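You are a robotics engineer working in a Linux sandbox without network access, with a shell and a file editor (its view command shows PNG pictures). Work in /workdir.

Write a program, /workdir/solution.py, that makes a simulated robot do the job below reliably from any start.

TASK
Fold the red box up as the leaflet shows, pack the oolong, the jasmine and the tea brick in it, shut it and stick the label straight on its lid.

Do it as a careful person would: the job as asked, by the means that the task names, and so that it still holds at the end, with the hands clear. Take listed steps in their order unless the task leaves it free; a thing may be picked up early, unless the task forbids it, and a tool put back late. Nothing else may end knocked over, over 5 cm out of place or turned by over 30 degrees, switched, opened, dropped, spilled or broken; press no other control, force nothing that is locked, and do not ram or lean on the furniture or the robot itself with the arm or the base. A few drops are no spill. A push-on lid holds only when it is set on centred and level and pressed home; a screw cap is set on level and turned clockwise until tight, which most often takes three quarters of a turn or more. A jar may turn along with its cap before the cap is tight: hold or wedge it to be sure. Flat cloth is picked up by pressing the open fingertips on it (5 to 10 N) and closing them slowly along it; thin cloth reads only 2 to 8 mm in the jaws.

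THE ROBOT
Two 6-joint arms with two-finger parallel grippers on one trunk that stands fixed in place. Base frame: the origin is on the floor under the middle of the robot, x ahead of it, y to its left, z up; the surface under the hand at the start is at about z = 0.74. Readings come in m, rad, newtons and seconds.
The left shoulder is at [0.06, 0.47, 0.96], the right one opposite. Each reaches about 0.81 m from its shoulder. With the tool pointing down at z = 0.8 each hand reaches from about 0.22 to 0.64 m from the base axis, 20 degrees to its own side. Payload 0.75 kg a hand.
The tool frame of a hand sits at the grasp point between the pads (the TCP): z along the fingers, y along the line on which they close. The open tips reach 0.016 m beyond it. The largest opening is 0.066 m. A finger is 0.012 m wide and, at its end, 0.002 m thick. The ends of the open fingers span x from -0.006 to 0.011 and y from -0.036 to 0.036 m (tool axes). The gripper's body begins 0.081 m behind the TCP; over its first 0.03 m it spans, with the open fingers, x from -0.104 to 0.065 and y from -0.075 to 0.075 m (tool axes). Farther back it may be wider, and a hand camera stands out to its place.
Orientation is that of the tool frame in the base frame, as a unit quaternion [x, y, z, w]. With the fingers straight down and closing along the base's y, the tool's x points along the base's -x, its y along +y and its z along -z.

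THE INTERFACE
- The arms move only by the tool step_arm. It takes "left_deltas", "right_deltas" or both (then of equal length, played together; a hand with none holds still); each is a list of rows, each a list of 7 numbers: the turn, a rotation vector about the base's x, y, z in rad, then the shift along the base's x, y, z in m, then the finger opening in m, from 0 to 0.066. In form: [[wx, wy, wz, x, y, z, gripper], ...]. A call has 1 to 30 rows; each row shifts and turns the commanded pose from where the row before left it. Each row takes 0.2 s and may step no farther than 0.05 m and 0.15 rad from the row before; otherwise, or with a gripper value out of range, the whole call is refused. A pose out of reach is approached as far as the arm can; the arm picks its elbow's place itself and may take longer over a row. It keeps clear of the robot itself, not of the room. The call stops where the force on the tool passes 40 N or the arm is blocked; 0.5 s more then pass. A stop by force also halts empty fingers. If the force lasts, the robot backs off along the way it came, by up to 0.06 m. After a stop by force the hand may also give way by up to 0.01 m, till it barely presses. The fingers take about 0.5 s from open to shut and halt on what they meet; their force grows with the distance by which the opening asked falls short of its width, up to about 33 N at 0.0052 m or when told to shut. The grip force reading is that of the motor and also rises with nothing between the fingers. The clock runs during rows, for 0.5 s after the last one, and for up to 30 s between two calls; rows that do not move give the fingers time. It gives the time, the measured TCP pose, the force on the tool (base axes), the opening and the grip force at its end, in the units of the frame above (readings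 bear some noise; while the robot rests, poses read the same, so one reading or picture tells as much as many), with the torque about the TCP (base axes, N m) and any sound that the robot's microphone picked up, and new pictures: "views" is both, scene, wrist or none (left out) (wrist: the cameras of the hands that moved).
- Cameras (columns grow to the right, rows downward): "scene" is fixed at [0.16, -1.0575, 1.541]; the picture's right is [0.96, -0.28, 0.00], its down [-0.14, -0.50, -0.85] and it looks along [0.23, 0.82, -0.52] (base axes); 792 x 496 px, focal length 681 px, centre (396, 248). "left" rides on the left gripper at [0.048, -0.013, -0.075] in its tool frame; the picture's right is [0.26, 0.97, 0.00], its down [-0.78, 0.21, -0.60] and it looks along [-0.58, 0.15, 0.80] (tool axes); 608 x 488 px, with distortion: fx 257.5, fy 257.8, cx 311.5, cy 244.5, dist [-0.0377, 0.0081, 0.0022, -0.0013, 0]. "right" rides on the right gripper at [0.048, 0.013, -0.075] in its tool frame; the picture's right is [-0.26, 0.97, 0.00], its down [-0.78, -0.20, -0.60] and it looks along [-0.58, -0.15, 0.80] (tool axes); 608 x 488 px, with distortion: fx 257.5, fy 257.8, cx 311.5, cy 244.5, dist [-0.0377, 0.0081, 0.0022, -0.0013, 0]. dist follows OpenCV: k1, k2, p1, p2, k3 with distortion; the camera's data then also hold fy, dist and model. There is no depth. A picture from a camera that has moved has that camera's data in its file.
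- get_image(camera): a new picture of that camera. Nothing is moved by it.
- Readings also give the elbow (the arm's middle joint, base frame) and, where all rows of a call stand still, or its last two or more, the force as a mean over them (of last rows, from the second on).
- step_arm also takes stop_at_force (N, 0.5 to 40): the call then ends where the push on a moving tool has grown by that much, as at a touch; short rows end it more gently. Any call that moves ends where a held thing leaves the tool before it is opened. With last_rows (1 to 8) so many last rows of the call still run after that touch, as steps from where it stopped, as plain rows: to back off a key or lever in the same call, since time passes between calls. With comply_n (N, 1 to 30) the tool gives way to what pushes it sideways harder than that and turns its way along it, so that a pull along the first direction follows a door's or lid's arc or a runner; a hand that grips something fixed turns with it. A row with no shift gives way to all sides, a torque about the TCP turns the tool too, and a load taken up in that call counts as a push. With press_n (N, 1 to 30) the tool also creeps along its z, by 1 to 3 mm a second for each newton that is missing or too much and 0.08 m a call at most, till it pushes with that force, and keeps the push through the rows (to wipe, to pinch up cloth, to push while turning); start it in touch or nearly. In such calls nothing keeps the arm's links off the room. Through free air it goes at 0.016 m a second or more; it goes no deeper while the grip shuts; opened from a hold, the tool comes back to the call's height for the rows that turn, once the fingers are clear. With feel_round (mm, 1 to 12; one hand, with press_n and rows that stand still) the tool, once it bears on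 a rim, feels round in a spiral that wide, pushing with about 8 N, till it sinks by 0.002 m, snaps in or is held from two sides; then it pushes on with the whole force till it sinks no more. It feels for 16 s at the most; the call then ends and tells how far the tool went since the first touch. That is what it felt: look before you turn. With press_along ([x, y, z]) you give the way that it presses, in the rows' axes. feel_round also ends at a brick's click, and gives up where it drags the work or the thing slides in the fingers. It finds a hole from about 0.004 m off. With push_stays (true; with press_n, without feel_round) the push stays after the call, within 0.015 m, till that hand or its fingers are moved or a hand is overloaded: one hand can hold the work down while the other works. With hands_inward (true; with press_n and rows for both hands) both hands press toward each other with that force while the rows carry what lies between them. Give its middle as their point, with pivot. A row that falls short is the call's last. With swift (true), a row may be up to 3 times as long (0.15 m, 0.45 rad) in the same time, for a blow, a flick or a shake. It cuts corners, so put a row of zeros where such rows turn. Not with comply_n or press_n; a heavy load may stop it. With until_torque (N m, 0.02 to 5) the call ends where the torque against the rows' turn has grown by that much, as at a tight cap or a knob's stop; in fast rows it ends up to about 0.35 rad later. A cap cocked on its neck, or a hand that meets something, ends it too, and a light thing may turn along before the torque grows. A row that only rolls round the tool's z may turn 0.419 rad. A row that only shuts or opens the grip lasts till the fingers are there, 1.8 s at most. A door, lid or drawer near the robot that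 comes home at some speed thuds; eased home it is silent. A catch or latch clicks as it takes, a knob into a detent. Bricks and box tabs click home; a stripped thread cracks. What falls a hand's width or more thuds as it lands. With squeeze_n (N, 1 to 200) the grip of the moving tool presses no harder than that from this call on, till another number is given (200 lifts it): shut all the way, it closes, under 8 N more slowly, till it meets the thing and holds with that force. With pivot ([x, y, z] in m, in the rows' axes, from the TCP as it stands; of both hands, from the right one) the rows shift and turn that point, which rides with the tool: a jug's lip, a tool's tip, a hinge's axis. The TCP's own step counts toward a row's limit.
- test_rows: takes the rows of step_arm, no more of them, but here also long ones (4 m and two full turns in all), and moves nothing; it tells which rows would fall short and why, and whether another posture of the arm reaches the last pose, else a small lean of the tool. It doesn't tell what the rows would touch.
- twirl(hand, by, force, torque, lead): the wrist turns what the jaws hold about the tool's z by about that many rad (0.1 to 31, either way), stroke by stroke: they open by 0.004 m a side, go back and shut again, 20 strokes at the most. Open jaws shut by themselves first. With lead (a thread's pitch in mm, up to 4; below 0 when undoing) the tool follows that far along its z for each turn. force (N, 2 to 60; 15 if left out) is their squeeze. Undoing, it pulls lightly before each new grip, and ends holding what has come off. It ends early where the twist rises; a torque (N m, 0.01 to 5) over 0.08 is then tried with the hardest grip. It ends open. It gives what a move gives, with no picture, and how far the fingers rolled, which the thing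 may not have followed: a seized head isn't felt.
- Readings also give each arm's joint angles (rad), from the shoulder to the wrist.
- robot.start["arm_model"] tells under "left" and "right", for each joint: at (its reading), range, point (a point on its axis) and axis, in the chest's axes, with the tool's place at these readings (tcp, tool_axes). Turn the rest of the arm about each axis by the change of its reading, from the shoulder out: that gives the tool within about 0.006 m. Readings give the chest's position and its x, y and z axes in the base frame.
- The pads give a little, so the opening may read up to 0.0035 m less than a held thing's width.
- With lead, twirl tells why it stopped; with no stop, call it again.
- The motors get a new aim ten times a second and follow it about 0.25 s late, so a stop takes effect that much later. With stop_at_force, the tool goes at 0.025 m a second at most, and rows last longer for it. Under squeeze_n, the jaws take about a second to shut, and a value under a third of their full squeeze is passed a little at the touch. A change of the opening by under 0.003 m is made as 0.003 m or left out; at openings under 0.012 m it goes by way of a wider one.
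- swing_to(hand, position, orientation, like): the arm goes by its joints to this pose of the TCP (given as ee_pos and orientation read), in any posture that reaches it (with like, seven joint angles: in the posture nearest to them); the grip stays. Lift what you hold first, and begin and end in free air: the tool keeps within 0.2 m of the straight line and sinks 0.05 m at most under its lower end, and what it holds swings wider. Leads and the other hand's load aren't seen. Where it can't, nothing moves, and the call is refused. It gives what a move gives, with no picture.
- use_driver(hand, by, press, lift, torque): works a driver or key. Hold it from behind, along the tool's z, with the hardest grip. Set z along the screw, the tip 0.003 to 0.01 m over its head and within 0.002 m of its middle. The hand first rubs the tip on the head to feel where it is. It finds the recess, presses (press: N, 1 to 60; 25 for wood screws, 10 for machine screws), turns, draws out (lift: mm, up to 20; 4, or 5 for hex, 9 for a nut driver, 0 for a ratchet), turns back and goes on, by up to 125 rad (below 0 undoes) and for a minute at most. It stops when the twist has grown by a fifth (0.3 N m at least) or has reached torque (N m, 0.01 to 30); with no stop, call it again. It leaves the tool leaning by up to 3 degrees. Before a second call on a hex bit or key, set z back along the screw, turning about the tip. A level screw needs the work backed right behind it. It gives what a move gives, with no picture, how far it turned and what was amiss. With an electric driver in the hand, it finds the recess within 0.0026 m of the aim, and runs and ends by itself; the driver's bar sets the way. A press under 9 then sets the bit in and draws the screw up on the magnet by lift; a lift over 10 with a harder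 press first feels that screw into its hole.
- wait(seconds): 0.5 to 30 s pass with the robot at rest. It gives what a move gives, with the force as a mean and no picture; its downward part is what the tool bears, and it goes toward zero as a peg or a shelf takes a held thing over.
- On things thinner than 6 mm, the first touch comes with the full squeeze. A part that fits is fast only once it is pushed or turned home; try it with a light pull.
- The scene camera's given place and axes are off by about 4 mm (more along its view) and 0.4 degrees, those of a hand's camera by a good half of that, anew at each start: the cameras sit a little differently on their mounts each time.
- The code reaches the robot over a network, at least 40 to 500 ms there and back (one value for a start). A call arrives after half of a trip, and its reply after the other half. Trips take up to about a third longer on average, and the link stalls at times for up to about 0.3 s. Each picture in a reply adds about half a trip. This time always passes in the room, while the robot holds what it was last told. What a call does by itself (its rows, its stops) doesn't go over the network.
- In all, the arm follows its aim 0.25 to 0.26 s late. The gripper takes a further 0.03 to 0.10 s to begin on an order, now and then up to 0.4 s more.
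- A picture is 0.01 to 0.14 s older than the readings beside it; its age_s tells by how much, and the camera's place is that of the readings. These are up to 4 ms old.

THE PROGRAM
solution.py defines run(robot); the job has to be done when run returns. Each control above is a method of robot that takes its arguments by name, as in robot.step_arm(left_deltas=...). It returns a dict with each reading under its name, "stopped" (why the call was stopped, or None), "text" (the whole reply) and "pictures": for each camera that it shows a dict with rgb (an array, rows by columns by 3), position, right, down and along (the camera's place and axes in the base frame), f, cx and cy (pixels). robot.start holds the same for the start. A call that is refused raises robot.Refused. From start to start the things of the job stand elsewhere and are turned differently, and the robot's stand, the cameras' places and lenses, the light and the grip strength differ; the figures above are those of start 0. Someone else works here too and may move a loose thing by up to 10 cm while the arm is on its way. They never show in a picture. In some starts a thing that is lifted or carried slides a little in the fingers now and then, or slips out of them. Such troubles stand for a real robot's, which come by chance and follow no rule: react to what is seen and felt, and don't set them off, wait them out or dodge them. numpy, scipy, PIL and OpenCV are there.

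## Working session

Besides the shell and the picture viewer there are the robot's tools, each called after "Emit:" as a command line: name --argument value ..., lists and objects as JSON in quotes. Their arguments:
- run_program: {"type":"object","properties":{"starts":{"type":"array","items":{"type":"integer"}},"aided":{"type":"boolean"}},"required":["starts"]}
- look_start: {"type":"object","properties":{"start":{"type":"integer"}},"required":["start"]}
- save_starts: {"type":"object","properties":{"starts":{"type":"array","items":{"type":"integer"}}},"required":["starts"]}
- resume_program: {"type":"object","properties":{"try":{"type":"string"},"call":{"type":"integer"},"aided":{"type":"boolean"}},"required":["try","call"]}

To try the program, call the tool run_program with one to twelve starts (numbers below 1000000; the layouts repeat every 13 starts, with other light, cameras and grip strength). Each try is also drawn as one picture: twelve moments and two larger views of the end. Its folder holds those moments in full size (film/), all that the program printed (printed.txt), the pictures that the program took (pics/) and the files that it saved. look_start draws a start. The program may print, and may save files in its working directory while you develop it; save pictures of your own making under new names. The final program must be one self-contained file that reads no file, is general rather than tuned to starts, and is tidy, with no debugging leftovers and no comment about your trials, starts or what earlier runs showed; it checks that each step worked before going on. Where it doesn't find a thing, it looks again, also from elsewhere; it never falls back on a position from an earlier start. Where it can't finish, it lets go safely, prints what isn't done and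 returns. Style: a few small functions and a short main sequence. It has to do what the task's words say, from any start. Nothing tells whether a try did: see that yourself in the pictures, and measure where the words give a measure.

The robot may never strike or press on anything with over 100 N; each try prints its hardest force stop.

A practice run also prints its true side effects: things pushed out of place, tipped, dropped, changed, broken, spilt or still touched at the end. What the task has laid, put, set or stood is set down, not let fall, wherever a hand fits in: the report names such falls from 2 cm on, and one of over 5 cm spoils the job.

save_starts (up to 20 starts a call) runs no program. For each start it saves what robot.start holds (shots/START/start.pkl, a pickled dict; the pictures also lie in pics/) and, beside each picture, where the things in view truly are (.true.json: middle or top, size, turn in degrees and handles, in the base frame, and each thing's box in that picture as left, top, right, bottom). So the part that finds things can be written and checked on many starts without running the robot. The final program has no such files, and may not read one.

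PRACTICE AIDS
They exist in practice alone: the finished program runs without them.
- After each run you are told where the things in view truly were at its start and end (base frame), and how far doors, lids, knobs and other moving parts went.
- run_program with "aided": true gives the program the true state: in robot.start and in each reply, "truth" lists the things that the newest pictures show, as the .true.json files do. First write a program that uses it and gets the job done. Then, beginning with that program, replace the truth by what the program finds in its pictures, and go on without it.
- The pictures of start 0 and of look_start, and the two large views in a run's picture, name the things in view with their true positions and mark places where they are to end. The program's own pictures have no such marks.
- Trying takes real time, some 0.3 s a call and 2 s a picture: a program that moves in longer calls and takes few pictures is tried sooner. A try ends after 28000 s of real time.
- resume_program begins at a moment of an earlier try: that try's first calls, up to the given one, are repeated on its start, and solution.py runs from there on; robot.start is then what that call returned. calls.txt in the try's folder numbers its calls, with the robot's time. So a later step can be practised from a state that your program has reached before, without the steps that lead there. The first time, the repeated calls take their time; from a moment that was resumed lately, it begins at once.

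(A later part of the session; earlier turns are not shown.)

```bash
cd /workdir && sed -n 1130,1760p solution.py
```

```text
    if l == w:
        disc = np.array([cs(a) for a in range(0, 360, 15)]) * l / 2
        middle = plan.mean((0, 1))
        smear = (np.mean([(view.p[:2] - middle) * h / (view.p[2] - TABLE) for view in views], 0) if len(views) < 3
                 else np.zeros(2))

        def outline(disc):
            return cv2.convexHull(np.vstack([disc, disc + smear]).astype(np.float32))[:, 0]

        return best_of({0.0: contrast(disc, outline(disc), outline(disc * (1 + 2 * rim / l))) * allowed}, plan)
    red = mosaic(views, 'red', plan, h)[0] * shown
    scores = {}
    end = l / 2 - 0.008 * (name == 'tea brick')
    for yaw in np.radians(yaws):
        top = turned(oblong(-end, end, w / 2), yaw)
        scores[yaw] = contrast(top, top, turned(oblong(-end - rim, end + rim, w / 2 + rim), yaw)) * allowed
        if end < l / 2:
            scores[yaw] *= 0.75 + 0.25 * slide(red,
                                               stamp([turned(oblong(k * end, k * l / 2, w / 2), yaw) for k in (1, -1)],
                                                     cell, n))
    return best_of(scores, plan)


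def spot_closely(views, name, place, reach=0.02):
    """The same on a fine grid around a place."""
    if reach > 0.02:
        place = spot(views, name, plan_grid(place[:2], (reach + 0.05,) * 2, 0.003))[1]
    plan = plan_grid(place[:2], (0.07, 0.07), 0.001)
    return (spot(views, name, plan, np.abs(plan - place[:2]).max(2) < 0.02,
                 np.degrees(place[2]) + np.arange(-12, 13, 1.5)))


def map_table(views):
    """The table's near edge, its free top and the foot of the leaflet."""
    wood, red, pale = (mosaic(views, name)[0] for name in ('wood', 'red', 'pale'))
    y = PLAN[0, :, 1]
    edge = PLAN[np.argmax(np.median(np.maximum(wood, red)[:, np.abs(y) < 0.4], 1) > 0.5), 0, 0]
    sheet = (cv2.morphologyEx(((pale > 0.55) & (PLAN[..., 0] > edge + 0.2) & (np.abs(y) < 0.4)).astype(np.uint8),
                              cv2.MORPH_OPEN, np.ones((1, 9))))
    count, parts, stats, _ = cv2.connectedComponentsWithStats(sheet)
    foot = np.zeros((0, 2))
    if count > 1:
        sheet = parts == 1 + stats[1:, cv2.CC_STAT_AREA].argmax()
        columns = np.flatnonzero(sheet.any(0))
        foot = PLAN[sheet.argmax(0)[columns], columns]
    top = cv2.morphologyEx((np.maximum(wood, red) > 0.5).astype(np.uint8), cv2.MORPH_CLOSE, np.ones((17, 17)))
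    return edge, (top > 0) & (PLAN[..., 0] > edge) & (np.abs(y) < 0.62), foot


# ---------------------------------------------------------------------------- poses of the hands

def crease_pose(arm, heel, out, cam, skew, angle, width, lift=0.0, grip=None, push=0.0):
    """One fingertip at heel, the other one width away on a panel that has risen by angle."""
    out, cam = np.array(out, float), np.array(cam, float)
    c, s = cs(angle)
    ck, sk = cs(skew)
    span = out * c + UP * s
    normal = UP * c - out * s
    point = np.array([*heel, 2.6 + lift]) + span * width / 2 + normal * 4.7 * abs(sk)
    return arm.pose(point, normal * ck + cam * sk, cam, width / 1000 if grip is None else grip, (0, 0, -push))


def astride(arm, panel, ang, point, slant, cam, grip, away=0.0, push=(0, 0, 0)):
    """The fingers on either face of a panel, the tips at point, the hand lying in its plane."""
    R, t = panel_poses(ang)[panel]
    c, s = cs(slant)
    back = R @ [c, s, 0]
    return arm.pose(R @ [*point, 0] + t * 1000 + UP * 1.3 + back * away, back, cam * (R @ [-s, c, 0]), grip, push)


def ear_pose(arm, v, wall, ear, grip, away=0.0, push=(0, 0, 0), slant=28, point=(112, 78)):
    """The fingers on either face of the back (v = 1) or front (v = -1) ear."""
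    name, panel = ('back', 'bearR') if v > 0 else ('front', 'fearR')
    return astride(arm, panel, {name: wall, panel: ear}, (point[0], v * point[1]), v * slant, -v, grip, away, push)


def att(az, tilt, roll):
    """A hand's back and camera directions: it leans by tilt toward az; at roll 0 the camera is on its low side."""
    M = rz(np.radians(az)) @ ry(np.radians(tilt)) @ rz(np.radians(roll))
    return M[:, 2], M[:, 0]


def hold_pose(arm, u, v, lean, lift=0.0, push=0.0):
    """Fingertips that hold the base down."""
    return arm.pose((u, v, 5 + lift), *att(*lean), 0.004, (0, 0, -push))


def ear_point(v, ear, clear=5.5, r=33, z=18):
    """Where the fingertips push an ear of an upright wall."""
    c, s = cs(ear)
    return 90 + r * c + clear * s, v * (54 - r * s + clear * c), z


def mix(a, b, f):
    """A share f of the way from a to b."""
    return np.add(a, np.subtract(b, a) * np.clip(f, 0, 1))


def ear_poses(arm, v, angles, lean):
    """Closed fingertips that push an ear in through the given angles."""
    out = []
    for t in angles:
        c, s = cs(t)
        out.append(arm.pose(ear_point(v, t, z=lean[0]), *att(*mix(lean[1:4], lean[4:7], t / 146)), 0.0,
                            (-s, -v * c, 0)))
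    return out


def side_pose(arm, u, z, tilt, width, tip=0):
    """Across the side wall, leaning outward by tilt; u and z place the outer fingertip if tip is 1."""
    c, s = cs(tilt)
    d = -tip * width / 2
    return arm.pose((u + c * d, -22, z - s * d), (s, -0.1, c), (0.1 * s, 1, 0.1 * c), width / 1000)


def side_grip(arm, outer, top, inner, width=0, r=28):
    """The fingers on either face of the inner wall, r mm from its crease."""
    R, t = panel_poses({'outerR': outer, 'topR': top, 'innerR': inner})['innerR']
    u, _, z = R[:, 0] * (151 + r) + t * 1000
    return side_pose(arm, u, z + 1.3, min(90 - outer - top - inner, 12), width)


# Getting under an inner wall: u and z of the outer fingertip, opening.
CATCH = (208, 6, 46), (193, 6, 42), (186, 13, 36), (176, 21, 28), (164, 27, 18), (155, 29, 12)

# Raising a side wall by its inner wall: the three folds, opening, distance from the crease.
RAISE = (0, 0, 84), (30, 3, 55), (60, 5, 30, 0, 25), (88, 5, 13, 0, 22)

# For the back and the front ear: height of the fingertips, the hand's attitude at first and at last.
EAR_LEAN = {1: (22, -5, 37, 124, -8, 42, 82), -1: (26, 10, 35, 60, 10, 40, 78)}


def lid_pose(arm, wall, grip, away=0.0, push=0.0):
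    """The fingers on either face of the open lid."""
    return astride(arm, 'lid', {'back': wall}, (68, 138), 28, -1, grip, away, (0, 0, -push))


def rim_pose(arm, wall, grip, away=0.0, push=0.0):
    """The fingers on either face of the front wall."""
    return astride(arm, 'front', {'front': wall}, (55, -88), -90, 1, grip, away, (0, 0, -push))


def poke_pose(arm, u, z, push=0.0):
    """A fingertip inside the box at u and z, reaching across to the far side wall."""
    c, s = cs(45)
    return arm.pose((3 * c - u, -18, z - 3 * s), (s, 0, c), (0, 1, 0), 0.006, (-push, 0, 0))


def fork_pose(arm, u, z, lean=66, push=(0, 0, 0), width=44, roll=36):
    """From outside: the lower fingertip at u and z on the side wall, the upper finger over its ridge."""
    (c, s), (cr, sr) = cs(lean), cs(roll)
    low, v = np.array([c, 0, -s]), np.array([0, 1.0, 0])
    return (arm.pose(np.array([u, -20, z]) - (cr * low - sr * v) * width / 2, (s, 0, c), cr * v + sr * low,
                     width / 1000, push))


# Rolling a side wall over: u and z of the lower fingertip, opening.
FORK = (175, 36, 54), (150, 36, 54), (125, 37, 54), (105, 38, 48), (95, 38, 44)

# Reaching into the box: u and z of the fingertip.
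POKE = (50, 75), (50, 40), (54, 27), (60, 21.5), (66, 19.5)


def flap_poses(arm, panel, point, angles, leans, clear=5.5):
    """Closed fingertips that push a flap round by its printed face; the hand's attitude goes through leans."""
    out = []
    leans = np.array(leans, float)
    for t in angles:
        R, o = panel_poses({'back': 90, panel: t})[panel]
        lean = [np.interp(t, np.linspace(0, 146, len(leans)), k) for k in leans.T]
        out.append(arm.pose(R @ [*point, -clear] + o * 1000 + UP * 1.3, *att(*lean), 0.0, R[:, 2]))
    return out


# The hand's attitude at first and at last.
WING_LEAN = (10, 68, 90), (-40, 68, 130)
TUCK_LEAN = (-55, 19, 45), (-95, 37, 160)


def tuck_grip(arm, grip, away=0.0, push=0.0):
    """The fingers on either face of the folded tuck flap."""
    R, o = panel_poses({'back': 90, 'tuck': 68})['tuck']
    back = att(-62, 62, 0)[0]
    back = unit(back - R[:, 2] * (back @ R[:, 2]) * 0.6)
    return (arm.pose(R @ [25, 230, 0] + o * 1000 + UP * 1.3 + back * away, back, np.cross(back, -R[:, 2]), grip,
                     (0, 0, -push)))


def corner_pose(arm, lid, width=28, steep=33, slant=15, away=0.0, push=0.0):
    """Astride a wing's crease: one fingertip on the lid, the other one on the wing."""
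    R, o = panel_poses({'back': 90, 'lid': lid})['lid']
    (c, s), (ck, sk) = cs(steep), cs(slant)
    back, across = R @ [c * ck, sk, -s * ck], R @ [s, 0, c]
    return (arm.pose(R @ [62, 174, -1.3] + o * 1000 + UP * 1.3 + across * width / 2 + back * away, back,
                     np.cross(across, back), width / 1000, (0, 0, -push)))


def edge_pose(arm, lid, tuck, steep, away=0.0, push=0.0, inset=26):
    """Astride the tuck flap's crease: one fingertip on the lid, the other one where it bends the flap to tuck."""
    R, o = panel_poses({'back': 90, 'lid': lid})['lid']
    (c, s), (ct, st), (ck, sk) = cs(steep), cs(tuck), cs(np.interp(lid, (25, 60), (24, 10)))
    width = min((1.3 + inset * st - 1.3 * ct) / max(-cs(tuck + steep)[0], 0.1), 62)
    back, across = R @ [sk, c * ck, -s * ck], R @ [0, s, c]
    return (arm.pose(R @ [-12, 202 - inset, -1.3] + o * 1000 + UP * 1.3 + across * width / 2 + back * away, back,
                     (1, 0, 0), width / 1000, (0, 0, -push)))


def held_pose(xy, z, toward, grip, lean=20):
    """The grasp of a thing that stands at xy; the hand leans toward that bearing, its camera on top."""
    c, s = cs(lean)
    out = np.array([np.cos(toward), np.sin(toward), 0])
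    back = UP * c + out * s
    return np.array([*xy[:2], TABLE + z]) - out * s * 0.006, frame(-back, UP * s - out * c), grip


# Where each thing stands in the box.
SLOTS = {'oolong': (42, -15), 'jasmine': (3, 20), 'tea brick': (-45, 3)}


def clamp_pose(arm, u, z=25, push=0.0):
    """Closed fingertips outside a side wall."""
    return arm.pose((u, -5, z), *att(0, 55, 280), 0.0, (-push, 0, 0))


def stop_pose(arm, gap=0.0):
    """Closed fingertips behind the back wall."""
    return arm.pose((12, 56.5 + gap, 38), *att(26, 49, 91), 0.0)


def label_pose(place, z, pitch, grip, away=0.0, depth=0.011):
    """Fingers over and under the near edge of a label that lies at place (x, y, turn)."""
    M = rz(place[2])
    c, s = cs(pitch)
    ahead = M @ [0, c, -s]
    return (np.array([*place[:2], TABLE + z]) + M @ [0, depth - 0.023, 0] - ahead * away, frame(ahead, M @ [-1, 0, 0]),
            grip)


def press_pose(arm, u, v, z, push=0.0, grip=0.0):
    """Fingertips over the shut lid."""
    return arm.pose((u, v, z), *att(18, 30, 170), grip, (0, 0, -push))


def shifted(pose, by):
    """A pose moved by a vector."""
    return pose[0] + by, *pose[1:3]


def backed(pose, d):
    """A pose drawn back along the fingers."""
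    return shifted(pose, -pose[1][:, 2] * d)


def raised(pose, d):
    """A pose moved up."""
    return shifted(pose, UP * d)


def opened(pose, grip):
    """A pose with another opening."""
    return *pose[:2], grip


def homeward(arm, xy):
    """From a place on the table to the arm's shoulder."""
    return np.array([0.06 - xy[0], 0.47 * arm.side - xy[1], 0])


def finger_pose(arm, xy, z, grip=OPEN, push=(0, 0, 0)):
    """Fingertips over xy; the farther off it is, the more the hand leans toward its shoulder."""
    home = homeward(arm, xy)
    lean = np.interp(np.linalg.norm(home), (0.5, 0.6, 0.68, 0.72, 0.745), (12, 22, 36, 46, 54))
    c, s = cs(lean)
    return (np.array([*xy[:2], TABLE + z]),
            frame(-UP * c - unit(home) * s, mix((-1, 0, 0), unit(home), (lean - 25) / 20)), grip, np.array(push, float))


def gaze_pose(arm, x, y, z, ahead, inward, roll):
    """A pose to look from; y and inward count toward the arm's own side and away from it."""
    return (np.array([x, y * arm.side, z]),
            frame([ahead, -arm.side * inward, -1], [-np.cos(roll), arm.side * np.sin(roll), 0]), OPEN)


def front_slant(arm):
    """How far the hand on the front ear may slant without its back meeting the robot's platform."""
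    return np.interp(arm.at(230, -171, 0)[0], (0.193, 0.223), (-4, 6))


def low_pose(arm, v, wall, grip, away=0.0):
    """The grip on an ear that lifts its wall off the table."""
    slant = 15 if v > 0 else front_slant(arm)
    return ear_pose(arm, v, wall, 46 - wall / 12, grip, away, slant=slant, point=(113, 80))


# Bending a long wall over: its fold, and that of the ear by which it is held.
OVER = (56, 22), (75, 13), (90, 5), (105, -5), (120, -14), (135, -21), (149, -27)


def high_pose(arm, v, wall, grip, away=0.0, push=0.0):
    """The grip on an ear that bends its wall far over."""
    return (ear_pose(arm, v, wall, np.interp(wall, *zip(*OVER)), grip, away, (0, 0, -push), 34 if v > 0 else 27,
                     (116, 84)))


# --------------------------------------------------------------------------------- looking round

# Stations to look from, as gaze_pose takes them; the close ones count from the middle of the box.
LOOKOUTS = (0.42, 0.14, 0.98, 0.35, 0.1, 0), (0.44, 0.36, 0.98, 0.35, 0, 0), (0.27, 0.42, 0.98, -0.1, 0, 0)
FURTHER = (0.3, 0.2, 1.0, 0, 0.2, 1.0), (0.5, 0.25, 1.02, 0.5, 0, 1.0), (0.35, 0.52, 1.0, 0.2, 0, -0.8)
CLOSE_LOOKS = ((-0.1, 0.14, 0.92, 0, 0.1, 0.3), (-0.04, 0.13, 0.87, 0.2, 0.5, 1.5), (-0.15, 0.13, 0.87, 0.6, 0.1, 0.5),
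               (0, 0.15, 0.87, -0.3, 0.4, 1.3), (-0.06, 0.2, 0.87, 0.1, 0.9, 2.2))
TOP = plan_grid((0.5, 0), (0.32, 0.6), 0.004)


def block(place, lo, hi):
    """Points that fill a block standing at place."""
    return grid(lo, hi, 0.015) @ rz(place[2]).T + [place[0], place[1], TABLE]


def note(rig, name, place):
    """Remember where a thing stands, also as something to keep clear of."""
    rig.things[name] = place
    l, w, h = SIZE[name]
    rig.fixed[name] = block(place, (-l / 2, -w / 2, h if name == 'label' else h / 2), (l / 2, w / 2, h))
    if name == 'label':
        rig.fixed['feeder'] = block(place, (-0.06, 0, 0.03), (0.06, 0.12, 0.08))


def tour(rig, stations):
    """Look from each of the stations with both hands."""
    views = []
    for station in stations:
        rig.move({arm: gaze_pose(arm, *station) for arm in rig.arms}, step=0.045, joint=True)
        views += [rig.look(arm) for arm in rig.arms]
    return views + [rig.look()]


def refresh(rig, views):
    """Give the views the cameras' places as they are now known."""
    for view in views:
        view.p, view.R = rig.camera(view, rig.x)
    return views


def find_blank(rig):
    """Find the flat box, and tune the arms' and cameras' places by its outline. Returns the views taken."""
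    views = [rig.look(arm) for arm in rig.arms]
    for view in views:
        rig.fit_fingers(view)
    for stations in (LOOKOUTS, FURTHER):
        views += tour(rig, stations)
        score, box = spot_blank(refresh(rig, views))
        if score > 0.4:
            break
    else:
        raise Failed('no flat red box is in sight')
    rig.x[36:] = box
    rig.P[36:, 36:] = np.diag([0.012, 0.012, 0.06]) ** 2
    for view in views[::-1]:
        rig.track(view)
    x, y = np.clip(centred(rig.x[36:])[:2], (0.37, -0.04), (0.45, 0.06))
    for dx, dy, *rest in CLOSE_LOOKS:
        rig.move({arm: gaze_pose(arm, x + dx, arm.side * y + dy, *rest) for arm in rig.arms}, step=0.04, joint=True)
        pair = [rig.look(arm) for arm in rig.arms]
        views += pair
        if rig.match(pair, rig.x[36:], {}) < 0.6:
            fit(rig, pair)
        else:
            for view in pair:
                rig.track(view)
    return refresh(rig, views)


def apart(rig, name, plan):
    """Where in a plan the thing may be: on the table and clear of the others."""
    allowed = (plan[..., 0] > rig.edge + 0.015) & (np.abs(plan[..., 1]) < 0.53)
    for other, points in rig.fixed.items():
        if other != name and (other, name) != ('feeder', 'label'):
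            allowed &= KDTree(points[:, :2]).query(plan,
                                                   distance_upper_bound=0.02)[0] > 0.012 + 0.006 * (other == 'leaflet')
    return allowed


def find_thing(rig, views, name):
    """Look for a thing all over the table; says whether it was found."""
    score, place = spot(views, name, TOP, apart(rig, name, TOP))
    if score < (0.6 if name == 'label' else 0.45 if name == 'tea brick' else 0.33):
        return False
    place = spot_closely(views, name, place)[1]
    if name == 'label':
        wood = (mosaic(views, 'wood',
                       place[:2] + turned(grid((-0.03, -0.09), (0.03, 0.09), 0.06), place[2]).reshape(3, -1, 2))[0])
        place[2] += np.pi * (wood[:, 0].mean() < wood[:, -1].mean())
    note(rig, name, place)
    return True


def survey(rig):
    """Find the box, the tea, the label and the leaflet, and choose the place to work at."""
    views = find_blank(rig)
    rig.edge, rig.free, foot = map_table(views)
    if len(foot):
        rig.fixed['leaflet'] = (np.vstack([np.c_[foot[::3] + (back, 0), np.full(len(foot[::3]), TABLE + z)]
                                           for back,
                                           z in [(z * 0.3, z) for z in np.arange(0, 0.3, 0.02)]
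                                           + [(b, 0) for b in np.arange(0.1, 0.3, 0.02)]]))
    for stations in ((), FURTHER):
        if stations:
            views += tour(rig, stations)
        missing = [name for name in ('label', 'oolong', 'tea brick', 'jasmine')
                   if name not in rig.things and (not find_thing(rig, views, name))]
        if not missing:
            break
    else:
        raise Failed('not found: ' + ', '.join(missing))
    rig.goal = work_place(rig, 0.08, -1.7)
    rest(rig, *rig.arms)


def rest(rig, *arms):
    """Take the hands to where they are clear of the box and see it well."""
    for arm in arms:
        R = rz(rig.goal[2])
        back, camera = (R @ (d * (-arm.side, 1, 1)) for d in att(-20, 4, 5))
        travel(rig, arm,
               (np.r_[rig.goal[:2], TABLE] + R @ (-arm.side * 0.185, -0.045, 0.185), frame(-back, camera), OPEN))


def fit(rig, views, **free):
    """Fit the box and the given folds to the views, searching farther afield if it is not where it was."""
    score, box, ang = rig.search(views, rig.x[36:], free, 0.016)
    if score < 0.5 or np.linalg.norm((box - rig.x[36:]) * (1, 1, 0.1)) > 0.025:
        around = (sorted(rig.x[36:] + grid((-0.11, -0.11, -0.4), (0.11, 0.11, 0.4), 0.03)[::9],
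                         key=lambda b: -rig.match(views, b, rig.ang)))
        found = max((rig.search(views, b, free, 0.016) for b in around[:3]), key=lambda r: r[0])
        if found[0] > score + 0.05:
            score, box, ang = found
    if score < 0.3:
        raise Failed('the box is not to be seen')
    rig.x[36:] = box
    rig.ang.update(ang)
    rig.loosen(0.004, 0.03)
    for view in views:
        rig.track(view, {n: 4 for n in free})
    return score


def locate(rig, *arms, **free):
    """Look at the box and fit its place and the given folds."""
    return fit(rig, [rig.look(arm) for arm in arms or rig.arms], **free)


def stand_back(rig, **free):
    """Take both hands away, find the box anew and measure the given folds."""
    rest(rig, *rig.arms)
    locate(rig, **free)
    return [rig.ang[name] for name in free]


def in_place(rig, *arms):
    """Whether the box still stands where it was last seen."""
    return rig.match([rig.look(arm) for arm in arms], rig.x[36:], rig.ang) > 0.45


def see(rig, *arms, **free):
    """Refine the box's place and the given folds from close by; fails if the box has been moved."""
    views = [rig.look(arm) for arm in arms]
    rig.loosen(0.005, 0.02)
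    if rig.match(views, rig.x[36:], rig.ang) < 0.55:
        was = rig.x[36:38].copy()
        fit(rig, views, **free)
        if np.linalg.norm(rig.x[36:38] - was) > 0.02:
            raise Failed('the box has moved')
    else:
        for view in views:
            rig.track(view, free)
    return rig.match(refresh(rig, views), rig.x[36:], rig.ang)


# ------------------------------------------------------------------------------- sliding the box

# The middle of the blank, from that of its base.
PIVOT = np.array([0, 0.04])
OUTLINE = np.vstack(list(CORNERS.values())) - PIVOT

# What the hands sweep while they fold.
WORK_ZONE = (np.vstack([grid((-0.345, -0.065), (0.345, 0.065), 0.02), grid((-0.28, -0.135), (0.28, 0.145), 0.02),
                        grid((-0.14, 0.14), (0.14, 0.25), 0.02)]))

# Places on the blank that are well away from its edges and slits.
SOLID = np.array([p for _, _, _, poly in PANELS.values() for p in grid((-200, -100), (200, 250), 6)
                  if cv2.pointPolygonTest(np.float32(poly), tuple(p), True) > 15]) / 1000 - PIVOT


def centred(box):
    """The place of the blank's middle, with its turn."""
    return np.r_[box[:2] + turned(PIVOT, box[2]), box[2]]


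def footprint(state):
    """The outline of the blank on the table."""
    return state[:2] + turned(OUTLINE, state[2])


def room_map(rig):
    """How far each place on the table is from what must not be pushed."""
    points = np.vstack([p[:, :2] for name, p in rig.fixed.items() if name not in SIZE])
    return np.minimum(KDTree(points).query(PLAN)[0], PLAN[..., 0] - 0.16).astype(np.float32)


def clearance(room, states):
    """The room around the blank in each of the states."""
    return sample(room, (np.array([footprint(s) for s in states]) - PLAN[0, 0])[..., ::-1] / CELL).min(1)


def work_place(rig, margin, turn):
    """Where both hands reach all of the box, with its front on the table and room for the lid and the hands."""
    room = room_map(rig)
    feeder = rig.fixed['feeder']

    def cost(box):
        x, y, _ = box
        beside = np.abs(feeder[np.abs(feeder[:, 0] - x) < 0.08, 1] - y).min(initial=1)
        return (abs(x - 0.368) + abs(y - 0.032 - 0.5 * (x - 0.368)) + 10 * max(0, rig.edge + margin - x)
                + 2 * max(0, 0.33 - beside) + 10 * max(0, 0.015 - clearance(room, [centred(box)])[0]))

    return min(grid((0.345, 0.02, turn), (0.42, 0.056, turn), 0.005), key=cost)


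def between(a, b):
    """Closely spaced places, with turns, from a to b."""
    return np.linspace(a, b, int(np.linalg.norm(b[:2] - a[:2]) / 0.012 + abs(b[2] - a[2]) / 0.1) + 2)


def slide_plan(rig):
    """Places of the blank's middle, with its turn, by way of which it gets to the work place untouched."""
    room = room_map(rig)
    start, goal = centred(rig.x[36:]), centred(rig.goal)
    short = wrap(goal[2] - start[2])
    want = min(0.02, *clearance(room, [start, goal])) - 0.002
    plans = []
    for turn in (short, short - 2 * np.pi * np.sign(short))[:1 + (abs(short) > 1.5)]:
        end = np.r_[goal[:2], start[2] + turn]
        plans.append([start, end])
        for via in grid((max(0.38, rig.edge + 0.09), -0.04), (0.47, 0.1), 0.02):
            plans += [[start, *(np.r_[via, start[2] + f * turn] for f in shares), end]
                      for shares in ((0,), (0.25,), (0.5,), (0.75,), (1,), (0, 1), (0.2, 0.8))]

    def cost(knots):
        legs = np.abs(np.diff(knots, axis=0))
        states = np.vstack([between(*leg) for leg in zip(knots, knots[1:])])
        return (legs[:, :2].sum() + 0.1 * np.ceil(legs[:, 2] + 0.01).sum()
                + 30 * max(0, want - clearance(room, states).min()))

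    return min(plans, key=cost)


def pull_poses(arm, track, z, grip):
    """From over the start of a track, and along it at height z."""
    return [finger_pose(arm, track[0], z + 0.07, grip), *(finger_pose(arm, xy, z + 0.003, grip) for xy in track)]


def pull(rig, tracks, z, grip, push):
    """Press the fingertips on something of height z and take it along, each hand on its own track."""

    def pose(arm, xy, lift, force=(0, 0, 0)):
        return finger_pose(arm, xy, z + lift, grip, force)

    rig.move({arm: pose(arm, track[0], 0.011) for arm, track in tracks.items()}, step=0.015)
    rig.move({arm: pose(arm, track[0], 0.003, -UP * push) for arm, track in tracks.items()}, free=False, hold=1)
    rig.move({arm: [pose(arm, q, 0.003, push * np.r_[0.35 * unit(q - p + 1e-09), -1]) for p, q in zip(track, track[1:])]
              for arm, track in tracks.items()},
             free=False, hold=1)
    ends = {arm: arm.tip()[0] for arm in tracks}
    rig.move({arm: [pose(arm, p, lift) for lift in (0.005, 0.06)] for arm, p in ends.items()}, free=False, step=0.012)


def slide_tracks(rig, start, end):
    """For each hand the way of a place on the blank that is well away from its slits and edges."""
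    spots = turned(SOLID, (start[2] + end[2]) / 2)
    near = np.clip(0.47 - max(start[0], end[0]), -0.035, 0)
    tracks = {}
    for arm in rig.arms:
        spot = SOLID[np.linalg.norm(spots - (near, 0.1 * arm.side), axis=1).argmin()]
        tracks[arm] = [s[:2] + turned(spot, s[2]) for s in between(start, end)]
    return tracks


def slide_blank(rig, start, end):
    """One stroke with a fingertip of each hand on either side of the blank's middle."""
    tracks = slide_tracks(rig, start, end)
    for arm, track in tracks.items():
        over, *way = pull_poses(arm, track, 0.002, 0)
        travel(rig, arm, over, way)
    locate(rig)
    if np.linalg.norm(centred(rig.x[36:])[:2] - start[:2]) > 0.015:
        return
    pull(rig, tracks, 0.002, 0, 8)
    rig.x[36:] = *end[:2] - turned(PIVOT, end[2]), wrap(end[2])


def misplaced(rig, shift, turn):
    """Whether the box is off its work place by more than shift (m) or turn (degrees)."""
    off = rig.x[36:] - rig.goal
    return np.linalg.norm(off[:2]) > shift or abs(wrap(off[2])) > np.radians(turn)


def make_way(rig):
    """Put aside the tea that stands where the box slides or the hands work; returns the way for the box."""
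    for _ in range(4):
        knots = slide_plan(rig)
        swept = np.vstack([footprint(s) for leg in zip(knots, knots[1:]) for s in between(*leg)])
        if not clear_away(rig, np.vstack([swept, rig.goal[:2] + turned(WORK_ZONE, rig.goal[2])])):
            return knots
        stand_back(rig)
    raise Failed('the tea cannot be got out of the way')


def place_blank(rig):
    """Slide the flat box to the work place, stroke by stroke."""
    for stroke in range(14):
        start, end = make_way(rig)[:2]
        if not misplaced(rig, 0.008 + 0.0007 * stroke, 3 + 0.2 * stroke):
            return
        attempt(rig, lambda: slide_blank(rig, start, start + (end - start) / np.ceil(abs(end[2] - start[2]) + 0.01)))
        stand_back(rig)
    raise Failed('the blank does not slide to where the hands can fold it')


# ------------------------------------------------------------------------------ carrying the tea
```

```bash
cd /workdir && sed -n 1760,2330p solution.py
```

```text
# ------------------------------------------------------------------------------ carrying the tea

def hand_for(rig, name):
    """The hand that reaches a thing best."""
    return rig.left if rig.things[name][1] > -0.15 else rig.right


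def grip_height(name):
    """How high over the table a thing is taken."""
    return 0.008 if name == 'tea brick' else 0.022


def nearest(points, others):
    """For each point, how far the nearest of the others is, seen from above."""
    return KDTree(np.asarray(others)[:, :2]).query(np.asarray(points)[:, :2])[0]


def in_box(rig, xy):
    """Whether a place lies within the box."""
    return bool((np.abs(rig.local(np.r_[xy[:2], 0])[:2]) < (68, 36)).all())


def look_again(rig, name, views, reach):
    """Find a thing near where it was; returns how far off it is, or None if it is not to be seen."""
    old = rig.things[name]
    plan = plan_grid(old[:2], (reach + 0.05,) * 2, 0.003)
    score, place = spot(views, name, plan, apart(rig, name, plan) & (np.abs(plan - old[:2]).max(2) < reach))
    if score < (0.6 if name == 'label' else 0.5 if name == 'tea brick' else 0.27):
        return None
    place = spot_closely(views, name, place)[1]
    place[2] = old[2] + wrap(2 * (place[2] - old[2])) / 2
    note(rig, name, place)
    return np.linalg.norm(place[:2] - old[:2])


def seek(rig, arm, name):
    """Look for a thing from above its last place, then all over the table."""
    x = rig.things[name]
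    xy = x[:2] + homeward(arm, x)[:2] * max(0, 1 - 0.5 / np.linalg.norm(homeward(arm, x)))
    views = []
    other = rig.other(arm)
    if np.linalg.norm(other.tip()[0][:2] - xy) < 0.3:
        travel(rig, other, gaze_pose(other, *LOOKOUTS[1]))
    for d in (-0.04, 0.04):
        travel(rig, arm, finger_pose(arm, xy + (0, d), 0.22))
        views.append(rig.look(arm))
    if look_again(rig, name, views, 0.14) is not None:
        return
    for other in rig.arms:
        travel(rig, other, gaze_pose(other, *LOOKOUTS[0]))
    for stations in (LOOKOUTS, FURTHER):
        views += tour(rig, stations)
        if find_thing(rig, views, name):
            rig.things[name][2] = x[2] + wrap(2 * (rig.things[name][2] - x[2])) / 2
            return
    raise Failed(f'the {name} is not to be found')


def come_over(rig, arm, name, poses, slack):
    """Bring the hand to the first pose, over a thing; says whether that is still where it was."""
    was = rig.things[name]

    def stayed():
        return np.linalg.norm((rig.things[name] - was) * (1, 1, 0.06 * (name == 'tea brick'))) < slack

    travel(rig, arm, poses[0], poses[1:])
    if look_again(rig, name, [rig.look(arm)], 0.05) is None:
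        seek(rig, arm, name)
        if stayed():
            travel(rig, arm, poses[0], poses[1:])
    return stayed()


def carry_poses(rig, name, to, toward, bearing, lean, wide=False):
    """From over the thing to where it is set down; into the box by way of its side, if wide in a bow round its lid."""
    start = rig.things[name]
    z = grip_height(name)
    arm = hand_for(rig, name)
    inside = in_box(rig, to)
    via = arm.at(160, -27, 0) if inside else to
    track = [(start, toward), *[(arm.at(280, -20, 0), toward + wrap(bearing - toward) / 3)] * wide, (via, bearing)]
    crowd = np.vstack([p for n, p in rig.fixed.items() if n != name])
    passed = np.vstack([np.linspace(p[:2], q[:2], 20) for (p, _), (q, _) in zip(track, track[1:])])
    lift = 0.014 if nearest(passed, crowd).min() > 0.055 else 0.046
    way = [(start, 0.055, toward, OPEN), (start, 0, toward, OPEN), *((xy, lift, b, 0) for xy, b in track)]
    way += ([(via, 0.067, bearing, 0), (to, 0.067, bearing, 0), (to, CARD - 0.001, bearing, 0)] if inside
            else [(to, -0.001, bearing, 0)])
    return [held_pose(xy, z + up, b, grip, lean) for xy, up, b, grip in way]


def choose_grasp(rig, name, to, bearings, leans):
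    """The best margin for carrying a thing, and the bearings and lean of the hand that give it."""
    arm = hand_for(rig, name)
    points = np.vstack([box_points(rig, rig.ang), *(p for n, p in rig.fixed.items() if n != name)])
    towards = rig.things[name][2] + np.radians(range(0, 360, 180 if name == 'tea brick' else 20))

    def margin(poses, width):
        return min(merit(arm, poses, points, width), 25)

    grasps = [(margin(carry_poses(rig, name, to, t, t, lean)[:2], OPEN), t, lean) for t in towards for lean in leans]
    grasps = sorted(grasps, key=lambda k: 3 * np.abs(wrap(k[1] - np.array(bearings))).min() - min(k[0], 16))[:12]
    options = [(m, (t, b, lean, wide)) for m, t, lean in grasps for b in bearings for wide in {False, in_box(rig, to)}]
    options = [(min(m, margin(carry_poses(rig, name, to, *grasp), SIZE[name][1])), m, grasp) for m, grasp in options]
    return max(options, key=lambda o: o[0] + 0.2 * o[1] - abs(wrap(o[2][1] - o[2][0])) - o[2][3])[::2]


def convey(rig, arm, poses, step):
    """Move on, if the tea is still between the fingers."""
    if not 0.017 < arm.width < 0.051:
        raise Failed('the tea is not in the hand')
    rig.move({arm: poses}, free=False, step=step)


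def carry(rig, name, to, grasp):
    """Take a thing up and set it down at to. Returns False if it or the box has moved, or it has slipped."""
    arm = hand_for(rig, name)
    poses = carry_poses(rig, name, to, *grasp)
    turn = rig.things[name][2]
    inside = in_box(rig, to)
    if not come_over(rig, arm, name, poses, 0.02):
        return False
    poses = carry_poses(rig, name, to, grasp[0] + (rig.things[name][2] - turn) * (name == 'tea brick'), *grasp[1:])
    place, last = np.r_[to[:2], grasp[1]], poses[-1]
    try:
        rig.move({arm: poses[:2]}, step=0.012)
        rig.settle(arm)
        rig.move({arm: opened(poses[1], 0)}, free=False, hold=4, squeeze_n=25)
        arm.load = 0.045
        convey(rig, arm, poses[2:3], 0.012)
        convey(rig, arm, poses[3:-1], 0.02)
        rig.settle(arm, 0.002)
        gone = inside and (not in_place(rig, rig.other(arm)))
        if gone:
            convey(rig, arm, [poses[-3], *(raised(pose, 0.04) for pose in poses[-5:1:-1])], 0.02)
            place, last = rig.things[name], opened(poses[1], 0)
        convey(rig, arm, [last], 0.01)
    except Failed:
        if arm.load:
            rig.things[name] = np.r_[arm.tip()[0][:2], rig.things[name][2]]
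        back_off(rig, arm)
        stand_back(rig)
        seek(rig, arm, name)
        return False
    loose = opened(last, arm.width + 0.008)
    arm.load = 0
    rig.move({arm: loose}, free=False, hold=2, squeeze_n=200)
    rig.move({arm: raised(loose, 0.06)}, step=0.015)
    note(rig, name, place)
    rig.move({arm: opened(raised(loose, 0.075), OPEN)})
    if gone or (inside and (not in_place(rig, rig.other(arm)))):
        stand_back(rig)
        seek(rig, arm, name)
        return False
    if look_again(rig, name, [rig.look(arm)], 0.03) is None:
        seek(rig, arm, name)
    return True


def back_off(rig, arm):
    """Stop pushing, let go, draw the fingers back and rise."""
    p, R = arm.tip()
    arm.load = 0
    back = np.maximum(-R[:, 2], (-1, -1, 0))
    with suppress(Failed):
        rig.move({arm: (p, R, min(arm.width + 0.025, OPEN))}, free=False, hold=3, squeeze_n=200)
        for out, up in ((0.05, 0.06), (0.03, 0.07), (0, 0.07), (0.07, 0)):
            way = [(p + back * out, R), (p + back * out + UP * up, R)]
            if arm.follow(arm.aim, [(p, R), *way]) is not None:
                return rig.move({arm: way}, free=False, step=0.015)


def parking(rig, name, zone):
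    """The nearest bare place within easy reach, out of the zone and away from all else."""
    arm = hand_for(rig, name)
    places = PLAN[::2, ::2][cv2.erode(rig.free.astype(np.uint8), np.ones((19, 19)))[::2, ::2] > 0]
    reach = np.linalg.norm(places - (0.06, 0.47 * arm.side), axis=1)
    crowd = np.vstack([p for n, p in rig.fixed.items() if n != name])
    margin = (np.minimum.reduce([0.14 - np.abs(reach - 0.38),
                                 nearest(places, zone) - 0.022 - np.hypot(*SIZE[name][:2]) / 2,
                                 nearest(places, crowd) - 0.06]))
    if margin.max() < 0:
        raise Failed(f'there is no room to put the {name} aside')
    return places[(np.linalg.norm(places - rig.things[name][:2], axis=1) - 20 * np.minimum(margin, 0.02)).argmin()]


def fetch(rig, name, zone):
    """Make a thing easier to grasp: move its neighbour away, or else draw it nearer under the fingertips."""
    arm = hand_for(rig, name)
    x = rig.things[name]
    home = unit(homeward(arm, x))[:2]
    along = turned((0.02, 0), x[2]) * (name == 'tea brick')
    track = [x[:2] + along * np.sign(along @ home) + home * d for d in np.arange(0, 0.13, 0.012)]
    for other in unpacked(rig):
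        if other != name and nearest(track, rig.fixed[other]).min() < 0.06:
            return park(rig, other, np.vstack([zone, track]), False)
    if come_over(rig, arm, name, pull_poses(arm, track, SIZE[name][2], 0.012), 0.012):
        pull(rig, {arm: track}, SIZE[name][2], 0.012, 5)
        note(rig, name, np.r_[x[:2] + track[-1] - track[0], x[2]])
        seek(rig, arm, name)


def park(rig, name, zone, may_fetch=True):
    """Put a thing down outside the zone."""
    for _ in range(6):
        to = parking(rig, name, zone)
        margin, grasp = choose_grasp(rig, name, to,
                                     np.radians((30, 60, 90, 120, 210, 240, 270, 300) if name == 'tea brick'
                                                else range(0, 360, 45)),
                                     (0, 20, 35, 45))
        if margin < 2 and may_fetch:
            fetch(rig, name, zone)
        elif carry(rig, name, to, grasp):
            return
    raise Failed(f'the {name} cannot be put aside')


def clear_away(rig, zone):
    """Put aside what stands in the zone; says whether anything did."""
    names = [name for name in unpacked(rig) if nearest(rig.fixed[name], zone).min() < 0.02]
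    for name in sorted(names, key=lambda name: rig.things[name][0]):
        if nearest(rig.fixed[name], zone).min() < 0.02:
            park(rig, name, zone)
    return bool(names)


def unpacked(rig):
    """The tea that still stands on the table."""
    return [name for name in SLOTS if name in rig.fixed]


def pack(rig, name):
    """Carry a thing to its slot until it is seen to stand in the box."""
    zone = rig.goal[:2] + turned(grid((-0.29, -0.1), (0.29, 0.2), 0.02), rig.goal[2])
    for least in range(2, -7, -1):
        if in_box(rig, rig.things[name]):
            del rig.fixed[name]
            return
        centre_box(rig)
        arm = hand_for(rig, name)
        rest(rig, rig.other(arm))
        travel(rig, arm, held_pose(rig.at(*SLOTS[name]), 0.1, rig.x[38] - np.pi / 2, OPEN))
        locate(rig, arm)
        if misplaced(rig, 0.03, 10):
            stand_back(rig)
            continue
        to = rig.at(*SLOTS[name])
        margin, grasp = choose_grasp(rig, name, to, [rig.x[38] - np.pi / 2], (20, 25))
        if margin < least:
            park(rig, name, zone)
        else:
            carry(rig, name, to, grasp)
    raise Failed(f'the {name} does not go into the box')


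def pack_tea(rig):
    """Pack the oolong, the jasmine and the tea brick."""
    rig.filled = True
    for name in unpacked(rig):
        pack(rig, name)
    stand_back(rig)


# --------------------------------------------------------------------------------------- folding

def own(arm, name):
    """The name of a panel on this arm's side."""
    return name + arm.name[0].upper()


def attempt(rig, action):
    """Do something; if it goes wrong, let go with both hands."""
    try:
        action()
    except Failed:
        for arm in rig.arms:
            back_off(rig, arm)


def insist(rig, what, action, done, tries=3):
    """Try an action until done says that it has worked."""
    for _ in range(tries):
        attempt(rig, action)
        if done():
            return
    raise Failed(what)


def pinch(rig, arm, pose):
    """Shut the fingers and check that the card is between them."""
    rig.move({arm: pose}, free=False, hold=2, squeeze_n=200)
    if not 0.001 < arm.width < 0.006:
        raise Failed('the card is not between the fingers')


def lever_up(rig, arms, name, edge, skew, span=56, angle=42):
    """Pin the card with one finger and roll the panel up by its edge with the other."""
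    heel = np.array(edge) - (span, 0)
    roll = {arm: -3.5 for arm in arms}
    wide = span + 4
    tight = (span - 8) / 1000

    def pose(turn, width, **k):
        return {arm: crease_pose(arm, heel, (1, 0, 0), (0, -1, 0), skew, roll[arm] + turn, width, **k) for arm in arms}

    def path(way, **k):
        rig.move({arm: [w[arm] for w in way] for arm in arms}, free=False, **k)

    if misplaced(rig, 0.02, 7):
        place_blank(rig)
    for arm in arms:
        travel(rig, arm, pose(0, wide, lift=60)[arm], [pose(k, wide)[arm] for k in (0, angle)])
    see(rig, *arms)
    rig.move(pose(0, wide, lift=22), step=0.015)
    see(rig, *arms)
    rig.move(pose(0, wide, lift=8), step=0.004)
    for arm in arms:
        rig.settle(arm)
    rig.move(pose(0, wide, lift=1, push=11), free=False)
    for _ in range(9):
        outer = [arm for arm in arms if arm.torque @ np.cross(UP, arm.dir(1, 0, 0)) < 0.25]
        if not outer:
            break
        for arm in outer:
            roll[arm] += 0.6
        rig.move(pose(0, wide, lift=1, push=11), free=False)
    path([pose(k, span, lift=1, push=11, grip=tight) for k in (0, 0, 0, 0, 0, 0.5, 1, 2, 4)], squeeze_n=6)
    path([pose(angle, span - 3, lift=1, push=11, grip=tight)], turn=0.06, squeeze_n=7, hold=3)
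    rig.dwell(6)
    path([pose(angle * 0.6, span - 2, lift=1, push=8, grip=tight)], turn=0.1)
    path([pose(angle * 0.6, wide, lift=k) for k in (2, 6, 30)], step=0.012, squeeze_n=200)
    rig.move(pose(0, wide, lift=60), step=0.02, turn=0.14)
    rig.ang.update({own(arm, name): 15 for arm in arms})


# For each panel that is levered up: a point on its edge, and the skew of the hand.
CREASES = {'inner': ((201, -25), 14), 'fear': ((138.5, -68), 12), 'bear': ((138.5, 72), 22)}


def crease(rig, arms, name):
    """Bend a flat panel so that it stands off the table far enough for a finger."""

    def flat():
        return [arm for arm in arms if rig.ang.get(own(arm, name), 0) < (12 if name == 'inner' else 16)]

    def done():
        stand_back(rig, **{own(arm, name): 10 for arm in arms})
        return not flat()

    if flat():
        insist(rig, 'a flap does not come up off the table', lambda: lever_up(rig, flat(), name, *CREASES[name]), done,
               4)


def crease_flaps(rig):
    """Make the inner walls and the ears that serve as handles stand off the table."""
    crease(rig, rig.arms, 'inner')
    crease(rig, [rig.left], 'fear')
    crease(rig, [rig.left], 'bear')


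def hold(rig, arm, u, v, lean):
    """Press the base on the table."""
    travel(rig, arm, hold_pose(arm, u, v, lean, 90), [hold_pose(arm, u, v, lean)])
    see(rig, arm)
    rig.move({arm: hold_pose(arm, u, v, lean, 8)}, step=0.015)
    rig.move({arm: hold_pose(arm, u, v, lean, 0, 11)}, free=False)


def let_go(rig, arm):
    """Lift the fingertips off the base."""
    p, R = arm.tip(arm.aim)
    rig.move({arm: [(p + UP * 0.002, R), (p + UP * 0.09, R)]}, free=False, step=0.02)
    rest(rig, arm)


def wall_names(arm, v):
    """The back (v = 1) or front (v = -1) wall, and its ear on this arm's side."""
    return ('back', own(arm, 'bear')) if v > 0 else ('front', own(arm, 'fear'))


def lift_wall(rig, v):
    """Take a long wall by its ear and bend it part of the way up."""
    arm, other = rig.arms
    name, ear = wall_names(arm, v)
    crease(rig, [arm], ear[:-1])
    if misplaced(rig, 0.025, 8) or (v < 0 and front_slant(arm) < 1):
        place_blank(rig)
    top = 64 if v > 0 else min(53, 52 + front_slant(arm))
    hold(rig, other, -5, 10 * v, (-25, 20, 0))

    def beside(out, up):
        return shifted(low_pose(arm, v, 0, 0.044), arm.dir(1, 0, 0) * out + UP * up)

    travel(rig, arm, beside(0.035, 0.04), [low_pose(arm, v, w, 0) for w in (0, 30, top)])
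    see(rig, arm, **{ear: 4})
    rig.move({arm: beside(0.028, 0.012)}, step=0.012)
    see(rig, arm, **{ear: 4})
    rig.move({arm: beside(0.026, 0.005)}, step=0.008)
    rig.settle(arm)
    rig.move({arm: beside(0.002, 0.005)}, free=False, step=0.005)
    pinch(rig, arm, low_pose(arm, v, 0, 0))
    rig.move({arm: [low_pose(arm, v, w, 0) for w in np.linspace(0, top, 5)]}, free=False, turn=0.08)
    rig.dwell(6)
    rig.move({arm: low_pose(arm, v, top * 0.62, 0)}, free=False, turn=0.08)
    rig.move({arm: low_pose(arm, v, top * 0.62, 0.04)}, free=False, hold=1)
    rig.move({arm: low_pose(arm, v, top * 0.62, 0.04, 55)}, step=0.015)
    rig.ang[name] = top * 0.5
    rig.ang[ear] = 24
    let_go(rig, other)


def turn_wall(rig, v):
    """Take the half raised wall by its ear and bend it far over, so that it springs back to upright."""
    arm, other = rig.arms
    name, ear = wall_names(arm, v)
    first = np.clip(rig.ang[name] + 22, 50, 90)
    way = [w for w, _ in OVER if w > first + 8]
    if misplaced(rig, 0.04, 15):
        place_blank(rig)
    hold(rig, other, *((-5, 10, (-25, 20, 0)) if v > 0 else (0, -5, (-40, 19, 128))))
    travel(rig, arm, high_pose(arm, v, first + 6, 0.056, 55), [high_pose(arm, v, w, 0) for w in way])
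    see(rig, arm, **{name: 4, ear: 4})
    rig.move({arm: high_pose(arm, v, first, 0.056, 20)}, step=0.012)
    see(rig, arm, **{name: 4, ear: 4})
    rig.move({arm: high_pose(arm, v, first, 0.056)}, step=0.008)
    pinch(rig, arm, high_pose(arm, v, first + 6, 0))
    rig.ang[name] = first + 6
    let_go(rig, other)
    rig.move({arm: [high_pose(arm, v, w, 0, push=4) for w in way]}, free=False, turn=0.09)
    rig.dwell(25)
    rig.move({arm: [high_pose(arm, v, w, 0) for w, _ in OVER[:1:-1]]}, free=False, turn=0.12)
    rig.move({arm: high_pose(arm, v, 90, 0.05)}, free=False, hold=1)
    rig.move({arm: high_pose(arm, v, 90, 0.05, 60)}, step=0.015)
    rig.ang[name] = 80
    rig.ang[ear] = 0


def raise_walls(rig):
    """Raise the front and the back wall."""
    for action, v, least in ((lift_wall, -1, 16), (lift_wall, 1, 16), (turn_wall, 1, 68), (turn_wall, -1, 68)):
        name, ear = wall_names(rig.left, v)

        def done():
            wall = stand_back(rig, **{name: 10, ear: 6})[0]
            if wall < 8 and rig.ang[ear] < 21:
                rig.ang[ear] = 0
            return wall > least

        if rig.ang.get(name, 0) <= least:
            insist(rig, f'the {name} wall does not come up', lambda: action(rig, v), done)
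    rig.goal = work_place(rig, 0.062, -1.645)


def sweep(rig, arm, poses, limit=6):
    """Push along the poses with as much force as it takes to keep up with them."""
    force = 0
    for p, R, grip, n in poses:
        for _ in range(3):
            rig.move({arm: (p, R, grip, n * force)}, free=False, step=0.012)
            J = levers(arm.side, arm.q) @ n
            lag = -arm.error() @ n
            force = float(np.clip(force + lag / (J @ (J / STIFF)), 0, limit))
            if lag < 0.005:
                break


def push_round(rig, arm, poses, name, slack, end=146, **free):
    """Push a flap far round with closed fingertips. If they end within slack, it keeps a good half of the fold."""

    def path(*shares):
        return poses(*np.multiply(shares, end))

    arc = -0.27, 0, 0.17, 0.34, 0.51, 0.65, 0.79, 0.9, 1, 1
    travel(rig, arm, backed(path(arc[0])[0], 0.055), path(*arc))
    if name != 'tuck':
        see(rig, arm, **free)
    rig.move({arm: path(arc[0])[0][:3]}, step=0.009)
    sweep(rig, arm, path(*arc[1:]))
    rig.dwell(8)
    rig.ang[name] = end * (0.56 if np.linalg.norm(arm.error()) < slack else 0.3)
    way = [p[:3] for p in path(0.89, 0.75, 0.62, 0.48, 0.38)]
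    rig.move({arm: way + [backed(way[-1], 0.06)]}, free=False, step=0.012)


def loose(rig, *walls):
    """The folds that can still spring back, to be measured along with the box."""
    return {} if rig.locked else dict.fromkeys(walls, 5)


def hold_rim(rig, arm):
    """Take the front wall between the pads, set it upright and by it draw the box to the work place."""
    travel(rig, arm, rim_pose(arm, rig.ang['front'], 0.04, 55), [rim_pose(arm, 90, 0)])
    see(rig, arm, **loose(rig, 'front'))
    wall = rig.ang['front']
    rig.move({arm: rim_pose(arm, wall, 0.04)}, step=0.012)
    rig.settle(arm)
    pinch(rig, arm, rim_pose(arm, wall, 0))
    rig.x[36:] = rig.goal
    rig.ang['front'] = 90
    rig.loosen(0.004, 0.03)
    rig.move({arm: rim_pose(arm, 90, 0, 2)}, free=False, step=0.01, turn=0.05)
    rig.settle(arm)
    rig.move({arm: rim_pose(arm, 90, 0, 0, 5)}, free=False)


def release_rim(rig, arm):
    """Let go of the front wall."""
    rig.move({arm: [rim_pose(arm, 90, 0), rim_pose(arm, 86, 0.036), rim_pose(arm, 86, 0.036)]}, free=False)
    rig.move({arm: rim_pose(arm, 86, 0.036, 55)}, step=0.015)


def slide_open(rig):
    """Draw the empty box to the work place."""
    hold_rim(rig, rig.left)
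    release_rim(rig, rig.left)


def slide_packed(rig):
    """Take the box between the closed fingertips of both hands and slide it to the work place."""

    def both(*poses):
        return {arm: [clamp_pose(arm, *k) for k in poses] for arm in rig.arms}

    if (clear_away(rig,
                   np.vstack([box[:2] + turned(grid((-0.27, -0.08), (0.27, 0.08), 0.02), box[2])
                              for box in between(rig.x[36:], rig.goal)]))):
        stand_back(rig)
    for arm in rig.arms:
        travel(rig, arm, clamp_pose(arm, 125, 45), [clamp_pose(arm, 97)])
    see(rig, *rig.arms)
    rig.move(both((108,), (97,), (97, 25, 3.5)), free=False, step=0.008)
    way = {arm: [] for arm in rig.arms}
    for box in between(rig.x[36:].copy(), rig.goal):
        rig.x[36:] = box
        for arm in rig.arms:
            way[arm].append(clamp_pose(arm, 97, 25, 3.5))
    rig.move(way, free=False, hold=1)
    rig.move(both((97,), (108,), (125, 45)), free=False, step=0.008)


def centre_box(rig):
    """Bring the box back to the middle of both hands' reach if it has strayed."""
    slack, slide_box = ((0.02, 6), slide_packed) if rig.filled else ((0.012, 4), slide_open)

    def done():
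        stand_back(rig, **loose(rig, 'front', 'back'))
        return not misplaced(rig, *slack)

    if misplaced(rig, *slack):
        insist(rig, 'the box does not slide back', lambda: slide_box(rig), done)


def fold_ear_pair(rig, arm):
    """Push in both ears on this arm's side while the other hand holds the box."""
    other = rig.other(arm)
    hold_rim(rig, other)
    for v in (1, -1):
        wall, ear = wall_names(arm, v)
        if rig.ang.get(ear, 0) < 68:
            push_round(rig, arm, lambda *angles: ear_poses(arm, v, angles, EAR_LEAN[v]), ear, 0.022,
                       **{ear: 5, wall: 3})
    release_rim(rig, other)


def fold_ears(rig):
    """Fold all four ears in."""
    for arm in rig.arms:
        free = {own(arm, 'bear'): 12, own(arm, 'fear'): 12, 'back': 6, 'front': 6}
        insist(rig, 'an ear does not fold in', lambda: fold_ear_pair(rig, arm),
               lambda: min(stand_back(rig, **free)[:2]) >= 68)
```

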